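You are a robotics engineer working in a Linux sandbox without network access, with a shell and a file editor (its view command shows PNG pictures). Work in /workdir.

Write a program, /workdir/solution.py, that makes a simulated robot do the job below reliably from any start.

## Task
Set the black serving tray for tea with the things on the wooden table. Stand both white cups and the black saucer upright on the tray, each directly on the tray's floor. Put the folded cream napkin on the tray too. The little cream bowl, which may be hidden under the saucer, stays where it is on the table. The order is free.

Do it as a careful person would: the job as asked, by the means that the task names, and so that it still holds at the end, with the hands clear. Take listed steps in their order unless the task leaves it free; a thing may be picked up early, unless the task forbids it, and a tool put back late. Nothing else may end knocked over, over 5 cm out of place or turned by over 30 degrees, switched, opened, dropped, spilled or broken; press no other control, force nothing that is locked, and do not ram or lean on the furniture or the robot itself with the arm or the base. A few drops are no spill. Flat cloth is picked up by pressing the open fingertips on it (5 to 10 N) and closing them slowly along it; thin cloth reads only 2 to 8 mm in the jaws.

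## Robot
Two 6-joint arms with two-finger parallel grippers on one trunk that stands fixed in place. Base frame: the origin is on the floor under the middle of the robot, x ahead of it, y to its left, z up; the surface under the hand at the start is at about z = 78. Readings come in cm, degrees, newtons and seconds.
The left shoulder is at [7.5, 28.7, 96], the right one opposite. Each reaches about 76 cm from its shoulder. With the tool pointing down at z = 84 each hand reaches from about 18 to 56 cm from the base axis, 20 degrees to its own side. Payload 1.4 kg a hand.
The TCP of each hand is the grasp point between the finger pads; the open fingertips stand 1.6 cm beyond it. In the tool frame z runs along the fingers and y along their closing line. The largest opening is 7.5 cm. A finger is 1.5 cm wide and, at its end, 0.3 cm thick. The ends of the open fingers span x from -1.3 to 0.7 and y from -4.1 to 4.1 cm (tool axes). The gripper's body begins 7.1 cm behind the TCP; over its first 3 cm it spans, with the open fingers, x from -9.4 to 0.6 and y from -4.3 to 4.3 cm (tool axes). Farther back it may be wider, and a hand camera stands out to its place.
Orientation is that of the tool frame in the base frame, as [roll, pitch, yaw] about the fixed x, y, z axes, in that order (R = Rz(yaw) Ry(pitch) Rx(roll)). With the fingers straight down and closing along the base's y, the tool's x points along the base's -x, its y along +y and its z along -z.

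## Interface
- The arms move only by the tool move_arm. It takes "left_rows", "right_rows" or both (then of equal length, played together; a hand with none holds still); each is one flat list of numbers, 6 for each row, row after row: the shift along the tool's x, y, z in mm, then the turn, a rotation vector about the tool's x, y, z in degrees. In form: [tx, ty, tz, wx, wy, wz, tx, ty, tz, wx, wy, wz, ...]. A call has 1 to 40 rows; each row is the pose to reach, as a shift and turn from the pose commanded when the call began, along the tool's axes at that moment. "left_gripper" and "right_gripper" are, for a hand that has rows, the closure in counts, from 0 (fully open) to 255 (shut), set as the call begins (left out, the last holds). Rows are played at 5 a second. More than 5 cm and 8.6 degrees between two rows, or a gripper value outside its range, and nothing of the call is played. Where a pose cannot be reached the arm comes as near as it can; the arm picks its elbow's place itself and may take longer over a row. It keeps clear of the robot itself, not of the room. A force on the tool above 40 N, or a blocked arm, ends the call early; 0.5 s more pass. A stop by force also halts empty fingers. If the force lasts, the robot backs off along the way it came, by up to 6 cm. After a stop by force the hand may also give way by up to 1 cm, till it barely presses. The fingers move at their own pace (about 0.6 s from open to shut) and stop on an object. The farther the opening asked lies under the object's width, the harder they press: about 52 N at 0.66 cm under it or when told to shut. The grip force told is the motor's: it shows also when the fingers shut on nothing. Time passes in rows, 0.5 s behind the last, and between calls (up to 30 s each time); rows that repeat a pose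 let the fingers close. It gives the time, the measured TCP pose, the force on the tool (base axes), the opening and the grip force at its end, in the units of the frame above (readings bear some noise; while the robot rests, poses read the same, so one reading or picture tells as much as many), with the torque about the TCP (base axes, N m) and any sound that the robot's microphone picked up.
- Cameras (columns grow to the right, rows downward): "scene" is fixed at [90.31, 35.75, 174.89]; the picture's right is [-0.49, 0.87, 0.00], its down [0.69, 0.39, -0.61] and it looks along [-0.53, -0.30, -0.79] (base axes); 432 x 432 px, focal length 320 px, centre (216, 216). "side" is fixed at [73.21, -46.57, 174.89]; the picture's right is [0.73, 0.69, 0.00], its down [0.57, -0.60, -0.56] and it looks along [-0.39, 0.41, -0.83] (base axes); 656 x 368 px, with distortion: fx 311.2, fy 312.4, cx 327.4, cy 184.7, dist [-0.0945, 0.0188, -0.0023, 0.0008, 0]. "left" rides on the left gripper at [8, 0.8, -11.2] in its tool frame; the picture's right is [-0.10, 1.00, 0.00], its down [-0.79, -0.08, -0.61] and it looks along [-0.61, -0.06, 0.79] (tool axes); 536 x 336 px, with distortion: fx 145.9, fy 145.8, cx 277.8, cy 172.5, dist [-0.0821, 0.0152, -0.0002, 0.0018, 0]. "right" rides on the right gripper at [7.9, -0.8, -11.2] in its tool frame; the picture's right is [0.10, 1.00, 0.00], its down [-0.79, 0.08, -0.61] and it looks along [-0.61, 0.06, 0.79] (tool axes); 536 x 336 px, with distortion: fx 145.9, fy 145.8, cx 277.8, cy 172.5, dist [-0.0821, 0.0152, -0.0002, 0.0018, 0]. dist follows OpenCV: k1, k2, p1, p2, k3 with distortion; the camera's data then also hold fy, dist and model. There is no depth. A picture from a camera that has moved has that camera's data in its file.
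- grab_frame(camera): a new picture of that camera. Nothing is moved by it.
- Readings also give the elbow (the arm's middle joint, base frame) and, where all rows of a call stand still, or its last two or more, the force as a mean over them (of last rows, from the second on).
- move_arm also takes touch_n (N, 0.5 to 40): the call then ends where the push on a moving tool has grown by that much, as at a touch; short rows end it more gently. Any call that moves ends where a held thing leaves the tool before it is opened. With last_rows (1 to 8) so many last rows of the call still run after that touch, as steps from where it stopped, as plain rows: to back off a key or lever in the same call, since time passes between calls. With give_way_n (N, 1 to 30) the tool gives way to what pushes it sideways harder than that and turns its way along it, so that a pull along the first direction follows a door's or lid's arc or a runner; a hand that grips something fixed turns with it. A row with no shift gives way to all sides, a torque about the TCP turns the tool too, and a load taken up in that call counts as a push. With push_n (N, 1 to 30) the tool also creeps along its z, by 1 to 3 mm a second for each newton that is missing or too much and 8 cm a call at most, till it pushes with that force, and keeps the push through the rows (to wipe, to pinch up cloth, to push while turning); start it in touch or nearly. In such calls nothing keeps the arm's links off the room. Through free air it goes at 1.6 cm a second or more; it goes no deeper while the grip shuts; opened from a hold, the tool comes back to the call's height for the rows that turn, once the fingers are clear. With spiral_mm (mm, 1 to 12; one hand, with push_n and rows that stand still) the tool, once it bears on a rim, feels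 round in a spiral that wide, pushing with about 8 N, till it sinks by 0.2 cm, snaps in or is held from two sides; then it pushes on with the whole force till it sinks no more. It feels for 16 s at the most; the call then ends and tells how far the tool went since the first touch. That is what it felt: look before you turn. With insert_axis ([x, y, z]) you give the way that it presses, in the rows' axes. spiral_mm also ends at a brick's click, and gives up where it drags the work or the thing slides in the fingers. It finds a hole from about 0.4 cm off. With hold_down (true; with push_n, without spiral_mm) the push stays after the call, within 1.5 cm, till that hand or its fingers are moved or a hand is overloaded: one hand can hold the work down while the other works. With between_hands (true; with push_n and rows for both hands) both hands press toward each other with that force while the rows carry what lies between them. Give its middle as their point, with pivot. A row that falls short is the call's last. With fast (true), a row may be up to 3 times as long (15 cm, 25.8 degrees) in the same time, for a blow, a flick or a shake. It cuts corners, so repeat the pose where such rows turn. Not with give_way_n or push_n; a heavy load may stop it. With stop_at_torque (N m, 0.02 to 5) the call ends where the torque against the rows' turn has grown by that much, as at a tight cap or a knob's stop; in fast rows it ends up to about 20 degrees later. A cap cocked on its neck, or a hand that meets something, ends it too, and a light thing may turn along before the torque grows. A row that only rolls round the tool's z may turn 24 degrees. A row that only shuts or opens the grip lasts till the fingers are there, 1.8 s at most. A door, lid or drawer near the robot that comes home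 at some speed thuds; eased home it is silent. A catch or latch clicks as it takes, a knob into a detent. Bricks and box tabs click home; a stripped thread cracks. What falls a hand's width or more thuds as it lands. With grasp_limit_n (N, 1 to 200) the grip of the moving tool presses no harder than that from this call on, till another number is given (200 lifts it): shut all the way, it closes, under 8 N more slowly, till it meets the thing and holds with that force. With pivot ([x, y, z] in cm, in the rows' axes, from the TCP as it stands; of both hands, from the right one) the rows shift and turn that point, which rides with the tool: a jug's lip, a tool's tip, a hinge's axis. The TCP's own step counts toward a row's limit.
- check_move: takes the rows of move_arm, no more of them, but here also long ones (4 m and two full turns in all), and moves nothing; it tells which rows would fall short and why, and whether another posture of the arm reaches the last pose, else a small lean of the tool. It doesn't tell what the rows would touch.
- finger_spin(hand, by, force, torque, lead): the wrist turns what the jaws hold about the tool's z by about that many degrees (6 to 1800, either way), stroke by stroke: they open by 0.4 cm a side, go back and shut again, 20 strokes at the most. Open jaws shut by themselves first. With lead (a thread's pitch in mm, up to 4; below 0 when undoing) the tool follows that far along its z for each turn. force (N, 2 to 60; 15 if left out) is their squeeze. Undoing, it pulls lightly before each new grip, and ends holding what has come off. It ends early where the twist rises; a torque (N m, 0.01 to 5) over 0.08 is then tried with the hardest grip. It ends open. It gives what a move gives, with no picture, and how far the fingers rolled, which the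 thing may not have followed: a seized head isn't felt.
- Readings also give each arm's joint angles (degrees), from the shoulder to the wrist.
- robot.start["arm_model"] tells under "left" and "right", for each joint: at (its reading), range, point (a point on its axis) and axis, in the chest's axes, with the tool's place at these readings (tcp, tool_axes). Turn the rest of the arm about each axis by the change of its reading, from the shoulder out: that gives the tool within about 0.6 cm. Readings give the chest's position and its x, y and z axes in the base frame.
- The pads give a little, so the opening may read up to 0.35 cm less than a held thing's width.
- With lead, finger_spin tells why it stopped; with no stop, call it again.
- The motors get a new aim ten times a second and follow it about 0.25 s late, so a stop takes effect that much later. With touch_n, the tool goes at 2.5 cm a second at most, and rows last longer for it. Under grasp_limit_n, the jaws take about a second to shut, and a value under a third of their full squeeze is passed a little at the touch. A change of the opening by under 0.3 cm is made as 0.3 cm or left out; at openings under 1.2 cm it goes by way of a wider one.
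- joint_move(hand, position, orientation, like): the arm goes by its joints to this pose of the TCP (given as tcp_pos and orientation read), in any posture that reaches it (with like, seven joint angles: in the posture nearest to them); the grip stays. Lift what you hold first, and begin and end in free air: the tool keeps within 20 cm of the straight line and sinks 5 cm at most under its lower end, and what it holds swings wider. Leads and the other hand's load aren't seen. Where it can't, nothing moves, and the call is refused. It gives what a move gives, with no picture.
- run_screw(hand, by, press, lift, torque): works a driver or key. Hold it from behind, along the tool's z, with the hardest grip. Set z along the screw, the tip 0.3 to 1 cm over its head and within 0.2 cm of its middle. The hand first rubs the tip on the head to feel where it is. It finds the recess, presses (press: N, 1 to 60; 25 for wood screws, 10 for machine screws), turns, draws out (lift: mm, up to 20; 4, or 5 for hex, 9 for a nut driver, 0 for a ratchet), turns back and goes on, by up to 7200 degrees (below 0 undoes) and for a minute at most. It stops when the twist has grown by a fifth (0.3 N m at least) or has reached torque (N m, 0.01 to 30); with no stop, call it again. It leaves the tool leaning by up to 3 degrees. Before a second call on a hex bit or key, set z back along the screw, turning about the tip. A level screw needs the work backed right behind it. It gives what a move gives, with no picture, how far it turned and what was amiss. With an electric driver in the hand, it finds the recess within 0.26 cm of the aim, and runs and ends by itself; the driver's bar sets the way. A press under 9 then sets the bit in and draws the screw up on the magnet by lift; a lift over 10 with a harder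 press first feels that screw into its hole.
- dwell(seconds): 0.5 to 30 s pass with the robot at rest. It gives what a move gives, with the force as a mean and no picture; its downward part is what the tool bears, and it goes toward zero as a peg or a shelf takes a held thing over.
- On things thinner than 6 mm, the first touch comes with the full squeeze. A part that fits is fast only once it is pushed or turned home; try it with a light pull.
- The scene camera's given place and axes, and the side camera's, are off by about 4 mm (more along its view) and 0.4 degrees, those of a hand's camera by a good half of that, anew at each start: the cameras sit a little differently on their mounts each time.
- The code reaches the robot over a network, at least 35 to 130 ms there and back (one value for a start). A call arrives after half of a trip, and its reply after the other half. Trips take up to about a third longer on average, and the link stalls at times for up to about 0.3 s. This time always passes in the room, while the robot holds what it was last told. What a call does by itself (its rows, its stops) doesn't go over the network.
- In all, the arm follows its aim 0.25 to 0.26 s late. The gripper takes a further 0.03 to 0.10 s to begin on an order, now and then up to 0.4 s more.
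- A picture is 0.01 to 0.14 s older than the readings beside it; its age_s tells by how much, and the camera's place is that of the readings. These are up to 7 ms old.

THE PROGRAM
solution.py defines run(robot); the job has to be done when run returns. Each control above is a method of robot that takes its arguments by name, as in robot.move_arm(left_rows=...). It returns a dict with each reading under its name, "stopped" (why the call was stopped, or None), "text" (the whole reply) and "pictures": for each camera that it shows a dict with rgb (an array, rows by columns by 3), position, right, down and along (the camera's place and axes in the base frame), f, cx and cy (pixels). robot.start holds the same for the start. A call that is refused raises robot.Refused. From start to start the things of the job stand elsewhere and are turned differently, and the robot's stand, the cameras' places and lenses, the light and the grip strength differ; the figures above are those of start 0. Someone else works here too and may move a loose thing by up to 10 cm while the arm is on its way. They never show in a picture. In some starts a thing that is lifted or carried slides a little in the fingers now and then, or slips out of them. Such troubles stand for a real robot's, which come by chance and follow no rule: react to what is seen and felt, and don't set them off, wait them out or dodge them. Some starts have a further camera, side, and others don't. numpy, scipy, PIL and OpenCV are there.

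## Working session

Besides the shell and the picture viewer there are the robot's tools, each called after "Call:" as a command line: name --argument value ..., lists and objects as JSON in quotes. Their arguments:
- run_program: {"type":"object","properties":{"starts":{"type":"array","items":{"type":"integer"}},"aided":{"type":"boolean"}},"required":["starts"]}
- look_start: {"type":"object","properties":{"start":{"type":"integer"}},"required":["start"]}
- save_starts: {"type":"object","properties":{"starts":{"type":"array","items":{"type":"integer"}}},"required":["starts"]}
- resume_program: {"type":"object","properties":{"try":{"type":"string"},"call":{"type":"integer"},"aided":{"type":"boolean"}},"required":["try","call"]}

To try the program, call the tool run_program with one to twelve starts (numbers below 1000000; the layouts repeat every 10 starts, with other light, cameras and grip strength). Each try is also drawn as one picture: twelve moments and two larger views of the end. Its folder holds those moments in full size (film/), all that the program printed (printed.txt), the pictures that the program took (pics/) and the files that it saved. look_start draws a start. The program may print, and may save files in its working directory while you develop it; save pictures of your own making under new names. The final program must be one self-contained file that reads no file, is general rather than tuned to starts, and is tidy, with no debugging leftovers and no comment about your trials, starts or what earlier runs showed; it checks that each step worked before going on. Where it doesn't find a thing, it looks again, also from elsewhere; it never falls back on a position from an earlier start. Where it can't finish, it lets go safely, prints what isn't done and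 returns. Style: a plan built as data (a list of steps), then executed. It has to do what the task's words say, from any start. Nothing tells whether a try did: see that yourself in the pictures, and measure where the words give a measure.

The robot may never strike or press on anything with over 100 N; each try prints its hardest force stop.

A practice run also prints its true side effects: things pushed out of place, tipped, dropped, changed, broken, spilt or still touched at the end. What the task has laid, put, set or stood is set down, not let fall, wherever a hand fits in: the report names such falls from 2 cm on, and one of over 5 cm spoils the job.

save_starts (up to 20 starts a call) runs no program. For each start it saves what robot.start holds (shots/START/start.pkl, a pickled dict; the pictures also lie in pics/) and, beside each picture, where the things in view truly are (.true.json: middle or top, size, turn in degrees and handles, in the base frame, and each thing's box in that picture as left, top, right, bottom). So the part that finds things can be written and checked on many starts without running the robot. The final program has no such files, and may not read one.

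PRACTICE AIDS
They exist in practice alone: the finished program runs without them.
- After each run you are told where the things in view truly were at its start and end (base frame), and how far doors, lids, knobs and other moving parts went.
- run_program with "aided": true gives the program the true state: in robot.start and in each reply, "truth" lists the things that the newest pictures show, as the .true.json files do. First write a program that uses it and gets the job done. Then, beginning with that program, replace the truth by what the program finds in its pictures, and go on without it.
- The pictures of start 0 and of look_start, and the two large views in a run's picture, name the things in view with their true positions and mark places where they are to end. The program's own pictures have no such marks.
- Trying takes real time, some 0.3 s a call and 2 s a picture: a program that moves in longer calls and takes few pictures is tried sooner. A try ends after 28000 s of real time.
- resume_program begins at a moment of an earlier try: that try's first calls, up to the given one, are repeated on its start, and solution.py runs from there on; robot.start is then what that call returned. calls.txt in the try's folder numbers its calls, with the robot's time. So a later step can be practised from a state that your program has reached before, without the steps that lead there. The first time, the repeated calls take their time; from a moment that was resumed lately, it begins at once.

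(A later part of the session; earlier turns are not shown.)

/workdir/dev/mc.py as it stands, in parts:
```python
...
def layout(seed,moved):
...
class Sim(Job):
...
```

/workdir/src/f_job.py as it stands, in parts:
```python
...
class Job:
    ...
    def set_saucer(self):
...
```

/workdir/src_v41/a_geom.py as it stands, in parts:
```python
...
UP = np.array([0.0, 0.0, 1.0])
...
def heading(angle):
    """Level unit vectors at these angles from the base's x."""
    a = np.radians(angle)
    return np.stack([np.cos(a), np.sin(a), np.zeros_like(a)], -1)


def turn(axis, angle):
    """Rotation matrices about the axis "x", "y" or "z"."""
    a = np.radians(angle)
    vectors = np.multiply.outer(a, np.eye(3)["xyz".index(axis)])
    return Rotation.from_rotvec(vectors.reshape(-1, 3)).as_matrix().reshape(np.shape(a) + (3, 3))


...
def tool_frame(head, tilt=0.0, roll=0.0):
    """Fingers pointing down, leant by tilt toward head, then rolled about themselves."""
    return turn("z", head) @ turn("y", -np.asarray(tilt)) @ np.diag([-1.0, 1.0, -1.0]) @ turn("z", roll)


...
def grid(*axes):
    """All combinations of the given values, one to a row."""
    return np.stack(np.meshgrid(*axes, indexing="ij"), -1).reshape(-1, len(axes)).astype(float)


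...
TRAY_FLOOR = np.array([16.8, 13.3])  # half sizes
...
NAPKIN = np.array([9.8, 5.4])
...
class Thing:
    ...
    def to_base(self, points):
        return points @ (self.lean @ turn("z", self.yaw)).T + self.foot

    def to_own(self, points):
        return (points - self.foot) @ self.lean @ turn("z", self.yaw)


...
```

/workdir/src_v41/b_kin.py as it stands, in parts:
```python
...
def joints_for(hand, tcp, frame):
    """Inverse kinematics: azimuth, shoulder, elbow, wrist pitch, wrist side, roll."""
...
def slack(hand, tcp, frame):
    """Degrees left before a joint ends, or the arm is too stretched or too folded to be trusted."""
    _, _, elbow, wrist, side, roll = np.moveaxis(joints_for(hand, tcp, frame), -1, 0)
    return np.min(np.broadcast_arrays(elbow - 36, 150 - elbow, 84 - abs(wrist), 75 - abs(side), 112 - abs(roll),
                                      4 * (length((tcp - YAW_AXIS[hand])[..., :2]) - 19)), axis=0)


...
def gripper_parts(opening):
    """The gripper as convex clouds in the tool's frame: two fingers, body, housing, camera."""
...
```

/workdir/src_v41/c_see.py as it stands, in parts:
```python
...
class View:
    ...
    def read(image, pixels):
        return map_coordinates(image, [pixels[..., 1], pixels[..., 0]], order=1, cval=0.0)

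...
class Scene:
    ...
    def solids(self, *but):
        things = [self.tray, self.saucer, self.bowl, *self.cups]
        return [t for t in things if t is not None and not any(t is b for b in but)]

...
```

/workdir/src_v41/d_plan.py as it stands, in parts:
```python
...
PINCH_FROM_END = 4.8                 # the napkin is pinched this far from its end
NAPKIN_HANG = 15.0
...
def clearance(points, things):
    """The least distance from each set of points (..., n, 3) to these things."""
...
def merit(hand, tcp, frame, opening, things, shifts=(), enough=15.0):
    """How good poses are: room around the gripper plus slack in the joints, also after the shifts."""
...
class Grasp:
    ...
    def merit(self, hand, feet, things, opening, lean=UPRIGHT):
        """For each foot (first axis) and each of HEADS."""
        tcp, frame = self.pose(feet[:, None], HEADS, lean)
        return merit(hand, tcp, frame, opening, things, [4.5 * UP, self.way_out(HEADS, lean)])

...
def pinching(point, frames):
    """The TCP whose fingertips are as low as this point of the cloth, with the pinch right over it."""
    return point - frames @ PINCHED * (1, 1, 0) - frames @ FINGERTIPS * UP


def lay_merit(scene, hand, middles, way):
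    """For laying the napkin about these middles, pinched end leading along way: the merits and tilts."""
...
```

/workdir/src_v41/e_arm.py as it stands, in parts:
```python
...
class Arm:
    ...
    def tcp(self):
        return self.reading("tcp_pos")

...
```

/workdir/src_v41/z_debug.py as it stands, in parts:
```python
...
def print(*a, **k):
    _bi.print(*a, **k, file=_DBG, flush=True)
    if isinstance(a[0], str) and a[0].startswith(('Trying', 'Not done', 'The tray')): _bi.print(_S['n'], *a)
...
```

```bash
cat /tmp/bash_jobs.1000/8883aa35ec62/stdout | head -70; cat /tmp/bash_jobs.1000/8883aa35ec62/stderr | head
```

```text
      2 FAIL
    198 OK  
FAIL gap 1.7 (37, 0) tray [53. -1.] 84 cups [[48.0, 45.0], [29.0, -42.0]] sa [ 53. -35.]  | sr t57 r3.5 s21>r3.4 s17 p17 | cl t9 r9.0 s40>r3.4 s30 p22 | cr t9 r9.0 s15>r2.6 s31 p20 6s ['Not done: lay the napkin on the tray.', "Trying to lay the napkin on the tray: the napkin can't be brought within reach."]
FAIL gap 1.8 (54, 0) tray [54. -6.] 79 cups [[55.0, 30.0], [39.0, -45.0]] sa [ 53. -40.]  | sr t57 r1.7 s18>r3.8 s41 p18 | cl t21 r9.0 s40>r3.2 s46 p33 | cr t21 r5.8 s24>r2.7 s24 p17 7s ['Not done: lay the napkin on the tray.', "Trying to lay the napkin on the tray: the napkin can't be brought within reach."]
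---
OK   gap 0.8 (62, 0) tray [55.  6.] 7 cups [[59.0, 37.0], [38.0, -39.0]] sa [ 53. -35.]  | sr t57 r3.4 s21>r2.5 s20 p20 | slide n11 | pinchr 4.3 | lay 0.8! | cl t9 r9.0 s25>r5.2 s33 p18 | cr t21 r9.0 s16>r5.7 s25 p18 6s 
OK   gap -0.4 (109, 0) tray [57.  6.] 3 cups [[42.0, 31.0], [34.0, -24.0]] sa [ 53. -35.]  | sr t57 r4.4 s21>r3.3 s17 p17 | slide n11 | pinchr 4.3 | lay 3.2 | cl t21 r9.0 s41>r4.9 s28 p21 | cr t48 r9.0 s4>r4.2 s23 p8 11s 
OK   gap 1.7 (119, 0) tray [54. 11.] 99 cups [[38.0, 43.0], [34.0, -19.0]] sa [ 53. -30.]  | sr t57 r7.9 s27>r3.0 s20 p20 | slide n13 | pinchr 4.3 | lay -99.1! | cl t9 r6.1 s29>r2.5 s40 p32 | cr t30 r9.0 s13>r5.3 s26 p18 8s 
OK   gap 1.3 (158, 0) tray [55.  9.] 8 cups [[61.0, 40.0], [28.0, -22.0]] sa [ 53. -30.]  | sr t57 r3.9 s27>r3.7 s26 p26 | slide n13 | pinchr 4.3 | lay -99.1! | cl t30 r8.0 s41>r2.5 s22 p16 | cl t30 r8.1 s29>r3.9 s34 p24 10s 
OK   gap 0.9 (179, 0) tray [54. 13.] 8 cups [[35.0, 39.0], [26.0, -20.0]] sa [ 48. -30.]  | sr t57 r7.6 s17>r3.3 s19 p18 | slide n6 | pinchr 4.2 | lay -99.1! | cl t9 r9.0 s22>r2.8 s37 p26 | cl t21 r9.0 s25>r2.8 s38 p19 10s 
OK   gap 1.2 (183, 0) tray [53. 10.] 99 cups [[50.0, 48.0], [26.0, -28.0]] sa [ 48. -30.]  | sl t57 r2.7 s28>r4.7 s34 p28 | slide n6 | pinchr 4.2 | lay -99.1! | cl t21 r9.0 s48>r6.4 s38 p33 | cl t40 r9.0 s26>r2.6 s49 p21 8s 
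      8 FAIL
    192 OK  
FAIL gap 1.0 (340, 1) tray [51. 11.] 106 cups [[51.0, 48.0], [34.0, -30.0]] sa [ 53. -30.] 2 [ 7. -1.] | sr t57 r2.5 s21>r3.3 s29 p21 | cl t9 r7.1 s29>r4.6 s36 p22 | cr t30 r9.0 s14>r3.9 s25 p19 8s ['Not done: lay the napkin on the tray.', 'Trying to lay the napkin on the tray: the napkin is out of reach.']
FAIL gap 1.7 (346, 1) tray [52. -6.] 83 cups [[43.0, 28.0], [37.0, -39.0]] sa [ 53. -40.] 0 [-4. -6.] | sr t57 r3.1 s18>r3.7 s40 p18 | cl t9 r5.2 s40>r2.5 s28 p22 | cr t21 r8.6 s39>r3.3 s36 p30 7s ['Not done: lay the napkin on the tray.', "Trying to lay the napkin on the tray: the napkin can't be brought within reach."]
FAIL gap 1.7 (361, 1) tray [49. -5.] 94 cups [[52.0, 34.0], [32.0, -45.0]] sa [ 53. -40.] 0 [-8.  3.] | sr t57 r2.1 s21>r3.7 s26 p21 | cl t21 r9.0 s36>r3.0 s50 p29 | cr t9 r9.0 s38>r6.1 s37 p31 8s ['Not done: lay the napkin on the tray.', "Trying to lay the napkin on the tray: the napkin can't be brought within reach."]
FAIL gap 1.7 (362, 1) tray [51. -5.] 90 cups [[47.0, 33.0], [31.0, -43.0]] sa [ 53. -40.] 0 [-6. -5.] | sr t57 r2.1 s28>r2.8 s18 p18 | cl t9 r9.0 s45>r2.9 s28 p21 | cr t9 r9.0 s38>r2.8 s39 p31 8s ['Not done: lay the napkin on the tray.', "Trying to lay the napkin on the tray: the napkin can't be brought within reach."]
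FAIL gap 1.8 (364, 1) tray [53. -7.] 78 cups [[46.0, 25.0], [34.0, -36.0]] sa [ 53. -40.] 0 [-8. -6.] | sr t57 r5.6 s18>r3.9 s42 p18 | cl t21 r2.5 s44>r3.1 s44 p37 | cr t9 r9.0 s18>r2.8 s36 p23 7s ['Not done: lay the napkin on the tray.', "Trying to lay the napkin on the tray: the napkin can't be brought within reach."]
FAIL gap 1.7 (401, 1) tray [47. -1.] 104 cups [[51.0, 42.0], [34.0, -39.0]] sa [ 53. -35.] 2 [3. 9.] | sr t57 r2.1 s19>r3.7 s28 p19 | cl t9 r9.0 s28>r2.8 s34 p27 | cr t9 r9.0 s15>r2.6 s42 p20 9s ['Not done: lay the napkin on the tray.', "Trying to lay the napkin on the tray: the napkin can't be brought within reach."]
FAIL gap 1.7 (433, 1) tray [52. -5.] 100 cups [[38.0, 29.0], [32.0, -32.0]] sa [ 53. -40.] 2 [6. 5.] | sr t57 r6.0 s21>r2.8 s28 p21 | cl t21 r9.0 s16>r2.4 s42 p16 | cr t9 r9.0 s22>r4.1 s37 p27 8s ['Not done: lay the napkin on the tray.', "Trying to lay the napkin on the tray: the napkin can't be brought within reach."]
FAIL gap 1.7 (463, 1) tray [45.  6.] 101 cups [[43.0, 35.0], [34.0, -29.0]] sa [ 53. -30.] 2 [-1.  9.] | sr t57 r3.3 s21>r3.7 s27 p21 | cl t9 r3.3 s36>r3.1 s42 p35 | cr t21 r9.0 s28>r3.7 s33 p28 10s ['Not done: lay the napkin on the tray.', "Trying to lay the napkin on the tray: the napkin can't be brought within reach."]
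---
OK   gap 1.1 (314, 1) tray [56.  9.] 91 cups [[57.0, 46.0], [27.0, -29.0]] sa [ 53. -30.] 2 [-7. -3.] | sl t57 r2.7 s17>r4.2 s35 p17 | pinchr 3.3 | lay -99.1! | cl t30 r8.6 s48>r5.3 s28 p24 | cr t21 r9.0 s15>r3.3 s25 p18 6s 
OK   gap -0.4 (318, 1) tray [55. 13.] -2 cups [[49.0, 58.0], [36.0, -25.0]] sa [ 53. -30.] 0 [-2.  8.] | sr t57 r9.0 s18>r2.7 s15 p15 | slide n11 | pinchr 4.3 | lay 3.4 | cl t30 r9.0 s55>r6.5 s26 p21 | cl t40 r9.0 s21>r1.9 s23 p16 9s 
OK   gap -0.4 (321, 1) tray [58.  3.] 2 cups [[59.0, 40.0], [31.0, -25.0]] sa [ 53. -35.] 2 [ 1. -7.] | sr t57 r4.1 s21>r2.4 s19 p19 | slide s5 | slide s13 | slide s0 | slide n16 | pinchr 4.2 | lay 3.3 | cl t40 r9.0 s49>r3.9 s23 p19 | cr t48 r5.8 s10>r2.6 s15 p10 23s 
OK   gap 1.7 (330, 1) tray [58. 11.] 102 cups [[38.0, 39.0], [27.0, -31.0]] sa [ 53. -30.] 0 [-4.  2.] | sr t57 r4.6 s21>r3.7 s30 p21 | slide n13 | pinchr 4.3 | lay -99.1! | cl t9 r3.5 s34>r3.1 s32 p25 | cl t48 r9.0 s23>r2.3 s33 p19 5s 
OK   gap 1.3 (363, 1) tray [58.  8.] 105 cups [[46.0, 41.0], [35.0, -30.0]] sa [ 53. -30.] 0 [ 3. -7.] | sl t57 r2.5 s22>r4.3 s44 p22 | slide n13 | pinchr 4.3 | lay -99.1! | cl t21 r9.0 s40>r2.8 s25 p19 | cr t21 r9.0 s25>r2.5 s27 p21 6s 
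OK   gap 1.3 (365, 1) tray [55.  9.] 96 cups [[45.0, 49.0], [38.0, -29.0]] sa [ 53. -30.] 0 [7. 3.] | sl t57 r2.7 s17>r4.6 s35 p17 | slide n13 | pinchr 4.3 | lay -99.1! | cl t21 r9.0 s44>r3.1 s31 p25 | cr t21 r9.0 s25>r3.6 s26 p20 7s 
OK   gap 1.7 (375, 1) tray [58.  8.] 96 cups [[50.0, 35.0], [31.0, -20.0]] sa [ 53. -30.] 0 [-9. -2.] | sr t57 r7.7 s27>r3.3 s23 p23 | slide n13 | pinchr 4.3 | lay -99.1! | cl t9 r2.6 s42>r2.7 s32 p25 | cl t40 r9.0 s26>r2.5 s45 p21 8s 
OK   gap 0.9 (381, 1) tray [54. 12.] 12 cups [[39.0, 41.0], [25.0, -33.0]] sa [ 48. -30.] 1 [ 3. -7.] | sr t57 r4.7 s18>r4.0 s19 p18 | slide n6 | pinchr 4.2 | lay -99.1! | cl t9 r9.0 s33>r2.9 s37 p37 | cr t30 r9.0 s13>r4.0 s27 p18 7s 
OK   gap 1.2 (415, 1) tray [54. 11.] 12 cups [[58.0, 46.0], [34.0, -34.0]] sa [ 53. -30.] 1 [-5. -6.] | sl t57 r3.9 s18>r3.8 s23 p18 | slide n11 | pinchr 4.3 | lay -99.1! | cl t30 r9.0 s32>r3.5 s29 p23 | cr t9 r9.0 s19>r3.6 s25 p18 6s 
OK   gap 0.9 (420, 1) tray [59. 13.] 5 cups [[55.0, 34.0], [36.0, -28.0]] sa [ 53. -30.] 1 [1. 9.] | sr t57 r4.1 s21>r2.8 s22 p21 | slide n11 | pinchr 4.3 | lay -99.1! | cl t21 r7.9 s28>r2.9 s42 p22 | cr t30 r7.0 s26>r3.1 s24 p18 6s 
OK   gap 1.7 (486, 1) tray [59.  9.] 85 cups [[43.0, 41.0], [33.0, -24.0]] sa [ 53. -30.] 0 [6. 0.] | sl t57 r2.1 s17>r3.2 s33 p17 | slide n13 | pinchr 4.3 | lay -99.1! | cl t21 r3.0 s39>r2.8 s41 p36 | cr t9 r9.0 s15>r1.6 s27 p19 8s 
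OK   gap 0.9 (491, 1) tray [60.  6.] 5 cups [[47.0, 34.0], [34.0, -23.0]] sa [ 53. -30.] 2 [ 6. -7.] | sr t57 r5.0 s27>r2.8 s25 p25 | slide n14 | pinchr 4.3 | lay -99.1! | cl t9 r9.0 s44>r3.6 s28 p21 | cr t21 r9.0 s15>r2.6 s37 p20 7s 
```

```bash
cd /workdir; export OMP_NUM_THREADS=1 OPENBLAS_NUM_THREADS=1; cat > /tmp/l1.py <<'E'
src=open('/workdir/dev/mc.py').read().split("if __name__")[0]; exec(src)
for a in [(119,0),(158,0),(179,0),(183,0),(62,0),(314,1),(330,1),(375,1),(420,1),(491,1)]:
    sc,_=layout(*a); sim=Sim(sc)
    p,rest,gap=sim.layout(sc.saucer); T=sc.tray
    print(a,'tray',T.foot[:2].round(0),round(T.yaw),'first plan: saucer',T.to_own(p.foot)[:2].round(1),'napkin',T.to_own(rest[0].foot)[:2].round(1),round(rest[0].yaw),lay_merit(sc,'right',rest[0].foot[None],rest[0].yaw)[0].round(1),'gap',gap.round(1))
    sim.set_saucer()
    pl,_,gap=sim.layout(sc.napkin)
    tilts=np.array([15.,25,35]); fr=tool_frame(np.full(3,pl.yaw+90),tilts); tcp=pinching(pl.foot+(NAPKIN[0]-PINCH_FROM_END)*heading(pl.yaw),fr)
    print('    then',T.to_own(pl.foot)[:2].round(1),round(pl.yaw),'gap',gap.round(1),'slack',slack('right',tcp,fr).round(0),slack('right',tcp+NAPKIN_HANG*(UP-heading(pl.yaw)),fr).round(0),'room',clearance(tcp[:,None]+np.concatenate(gripper_parts(7.5))@fr.transpose(0,2,1),sc.solids()).round(1),joints_for('right',tcp[2],fr[2]).round(0),
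      'left',lay_merit(sc,'left',pl.foot[None],pl.yaw)[0].round(1))
E
python3 /tmp/l1.py
```

```text
(119, 0) tray [54. 11.] 99 first plan: saucer [ 5.9 -4.9] napkin [-10.3  -0. ] 189 [-99.1] gap 1.7
    then [-10.3   0. ] 369 gap 1.7 slack [-22. -22. -22.] [-22.   3.  16.] room [3.6 3.5 3.4] [ 25.  83.  14.  72.  33. -71.] left [-99.1]
(158, 0) tray [55.  9.] 8 first plan: saucer [ 8.5 -5.4] napkin [-6.  7.] 8 [-99.1] gap 1.3
    then [-6.  7.] 188 gap 1.3 slack [-22. -25. -30.] [-22. -25. -31.] room [1.4 1.3 1. ] [ 54.  84.  14. 109. -24. 142.] left [-99.1]
(179, 0) tray [54. 13.] 8 first plan: saucer [5.8 5.8] napkin [ 4.6 -7.6] 188 [-99.1] gap 0.9
    then [ 4.7 -7.6] 188 gap 0.9 slack [-22. -22. -22.] [-22. -22. -26.] room [4.2 4.1 1.7] [ 41.  84.  14. 103. -29. 128.] left [-99.1]
(183, 0) tray [53. 10.] 99 first plan: saucer [-8.5 -5.5] napkin [5.8 7.1] 99 [-99.1] gap 1.2
    then [5.9 7.1] 279 gap 1.3 slack [-22.  10.  31.] [-22. -22. -22.] room [4.3 4.6 3.8] [ 49.  56.  67.  28. -22.  34.] left [3.9]
(62, 0) tray [55.  6.] 7 first plan: saucer [9.  0.1] napkin [-11.3  -3.2] 277 [0.9] gap 0.7
    then [-11.2  -3.2] 277 gap 0.8 slack [42. 57. 44.] [-22. -22.   4.] room [0.8 0.8 0.5] [ 39.  36. 106.   8. -18.  27.] left [2.1]
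(314, 1) tray [56.  9.] 91 first plan: saucer [-8.5 -5.6] napkin [5.8 7.3] 91 [-99.1] gap 1.1
    then [5.9 7.1] 91 gap 1.3 slack [-22. -25. -29.] [-31. -35. -41.] room [1.6 1.4 1.1] [  46.   85.   14.  108.   24. -141.] left [-99.1]
(330, 1) tray [58. 11.] 102 first plan: saucer [ 5.8 -4.9] napkin [-10.3   0. ] 192 [-99.1] gap 1.7
    then [-10.3   0. ] 372 gap 1.7 slack [-22. -22. -22.] [-22. -22. -22.] room [3.6 3.5 3.4] [ 23.  84.  14.  75.  34. -76.] left [-99.1]
(375, 1) tray [58.  8.] 96 first plan: saucer [ 5.8 -4.9] napkin [-10.3  -0.1] 186 [-99.1] gap 1.7
    then [-10.3  -0. ] 366 gap 1.7 slack [-22. -22. -22.] [-22. -22.   7.] room [3.6 3.5 3.4] [ 20.  83.  14.  73.  34. -73.] left [-99.1]
(420, 1) tray [59. 13.] 5 first plan: saucer [6.7 5.8] napkin [ 4.7 -7.6] 185 [-99.1] gap 0.9
    then [ 4.7 -7.6] 185 gap 0.9 slack [-22. -22. -22.] [-22. -22. -25.] room [4.2 4.2 1.7] [ 38.  85.  14. 103. -29. 129.] left [-99.1]
(491, 1) tray [60.  6.] 5 first plan: saucer [6.1 5.8] napkin [ 4.7 -7.6] 185 [-99.1] gap 0.9
    then [ 4.7 -7.6] 185 gap 0.9 slack [-22. -22. -22.] [-22. -22. -23.] room [4.2 4.2 1.7] [ 33.  84.  14. 100. -30. 123.] left [-99.1]
```

```bash
cd /workdir; export OMP_NUM_THREADS=1 OPENBLAS_NUM_THREADS=1; cat > /tmp/l2.py <<'E'
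src=open('/workdir/dev/mc.py').read().split("if __name__")[0]; exec(src)
# for each tray pose: is there any feasible lay with the napkin inside the floor?
def feas(T,way,tilts,extra):
    own=grid(np.arange(-12,12.1,0.5),np.arange(-9,9.1,0.5),[0.3])
    half=np.abs(turn('z',way-T.yaw)[:2,:2])@NAPKIN
    own=own[(np.abs(own[:,:2])+half<TRAY_FLOOR+0.2).all(1)]
    mid=T.to_base(own); fr=tool_frame(np.full(len(tilts),way+90),np.array(tilts,float))
    tcp=pinching(mid[:,None]+5*heading(way),fr)
    v=merit('right',tcp,fr,7.5,[T])
    st=tcp+NAPKIN_HANG*(UP-heading(way))
    e=np.max([slack('right',st,fr@turn('y',-x)) for x in extra],0)
    return ((v>1.2)&(e>=0)).any(1).sum()
for name,tilts,extra,offs in [('now',[15,25,35],[0],[0]),('t45',[15,25,35,45],[0],[0]),('x20',[15,25,35],[0,10,20],[0]),('t45x15',[15,25,35,45],[0,15],[0]),('off15',[15,25,35],[0],[0,15,-15]),('off30',[15,25,35],[0],[0,15,-15,30,-30]),('all',[15,25,35,45],[0,15],[0,15,-15])]:
    print(name)
    for y in (3,6,9,12,15):
        print(' y',y,*[' '.join('%4d'%sum(feas(Thing('tray',np.array([x,y,78.]),yaw),yaw+k*90+o,tilts,extra) for k in range(4) for o in offs) for x in (52,56,60))+' |' for yaw in (-15,0,15,75,90,105)])
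E
python3 /tmp/l2.py
```

```text
now
 y 3  448  199   45 |  267   52    0 |  273  126   40 |  340  153   19 |  171    3    0 |  219   93   12 |
 y 6  351  139   20 |  163   22    0 |  129   42    3 |  285  110    7 |   80    0    0 |  103   26    0 |
 y 9  257   86    5 |   97    4    0 |   36    3    0 |  224   69    1 |   38    0    0 |   29    0    0 |
 y 12  167   43    0 |   46    0    0 |    1    0    0 |  159   35    0 |   12    0    0 |    0    0    0 |
 y 15   97   10    0 |   13    0    0 |    0    0    0 |  103   10    0 |    0    0    0 |    0    0    0 |
t45
 y 3  641  351  140 |  468  165    7 |  387  168  142 |  460  223   71 |  371   92   11 |  445  304  158 |
 y 6  550  270  105 |  315   82    0 |  217  142   91 |  382  167   58 |  199   23    0 |  294  176   64 |
 y 9  438  209   66 |  195   47    0 |  140   77   23 |  297  126   40 |   85    1    0 |  169   70   12 |
 y 12  329  157   32 |  132   18    0 |   57   15    0 |  205  105   20 |   54    0    0 |   63   13    0 |
 y 15  246   96   10 |   82    2    0 |    4    0    0 |  149   80    5 |   31    0    0 |    6    0    0 |
x20
 y 3  448  199   45 |  557  248   92 |  569  419  322 |  419  165   19 |  532  245  116 |  768  588  402 |
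 y 6  351  139   20 |  322   98   20 |  436  333  240 |  286  110    7 |  312  120   39 |  600  427  252 |
 y 9  257   86    5 |  141   13    0 |  326  236  149 |  224   69    1 |  141   35    2 |  407  254  128 |
 y 12  167   43    0 |   46    0    0 |  212  131   55 |  159   35    0 |   32    0    0 |  232  127   45 |
 y 15   97   10    0 |   13    0    0 |   89   38    6 |  103   10    0 |    0    0    0 |  103   40    3 |
t45x15
 y 3  649  351  140 |  706  322  122 |  680  480  337 |  584  260   71 |  707  341  189 |  831  671  479 |
 y 6  550  270  105 |  462  180   51 |  528  351  203 |  396  167   58 |  437  196   88 |  690  507  350 |
 y 9  438  209   66 |  263   78    3 |  344  208  150 |  297  126   40 |  235   80   18 |  502  348  222 |
 y 12  329  157   32 |  137   18    0 |  192  145  108 |  205  105   20 |  104   10    0 |  315  208  103 |
 y 15  246   96   10 |   82    2    0 |  122   81   28 |  149   80    5 |   31    0    0 |  180   92   26 |
off15
 y 3 1000  436  105 |  638  165    1 |  626  257  100 |  719  324   55 |  462   49    0 |  504  219   37 |
 y 6  779  289   48 |  388   74    0 |  346  113   15 |  580  235   23 |  237    7    0 |  249   72    0 |
 y 9  541  177   11 |  232   23    0 |  127   17    0 |  446  152    4 |  113    0    0 |   85    5    0 |
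 y 12  333   86    0 |  115    1    0 |   11    0    0 |  315   78    0 |   45    0    0 |    7    0    0 |
 y 15  173   19    0 |   37    0    0 |    0    0    0 |  202   25    0 |    7    0    0 |    0    0    0 |
off30
 y 3 1309  604  155 | 1029  364   32 |  987  450  174 |  963  458  113 |  858  195    3 |  920  389   76 |
 y 6  985  366   56 |  664  179    5 |  624  224   46 |  730  324   46 |  494   65    0 |  507  149    5 |
 y 9  635  193   11 |  402   69    0 |  308   58    1 |  547  197    5 |  254   14    0 |  192   24    0 |
 y 12  350   86    0 |  206   13    0 |   85    3    0 |  370   84    0 |  113    1    0 |   35    0    0 |
 y 15  173   19    0 |   68    0    0 |    4    0    0 |  212   25    0 |   31    0    0 |    0    0    0 |
all
 y 3 1520  797  311 | 1526  839  367 | 1470  963  677 | 1395  694  211 | 1603  852  471 | 1754 1431  961 |
 y 6 1159  589  233 | 1123  526  145 | 1159  750  483 |  992  413  139 | 1093  536  236 | 1451 1115  637 |
 y 9  911  437  157 |  701  234   21 |  841  514  329 |  676  256   89 |  665  267   91 | 1102  756  403 |
 y 12  692  316   85 |  352   84    4 |  537  340  179 |  429  177   53 |  329   95   30 |  725  458  232 |
 y 15  498  204   25 |  201   28    0 |  309  148   42 |  269  142   20 |  133   27    0 |  427  221   98 |
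```

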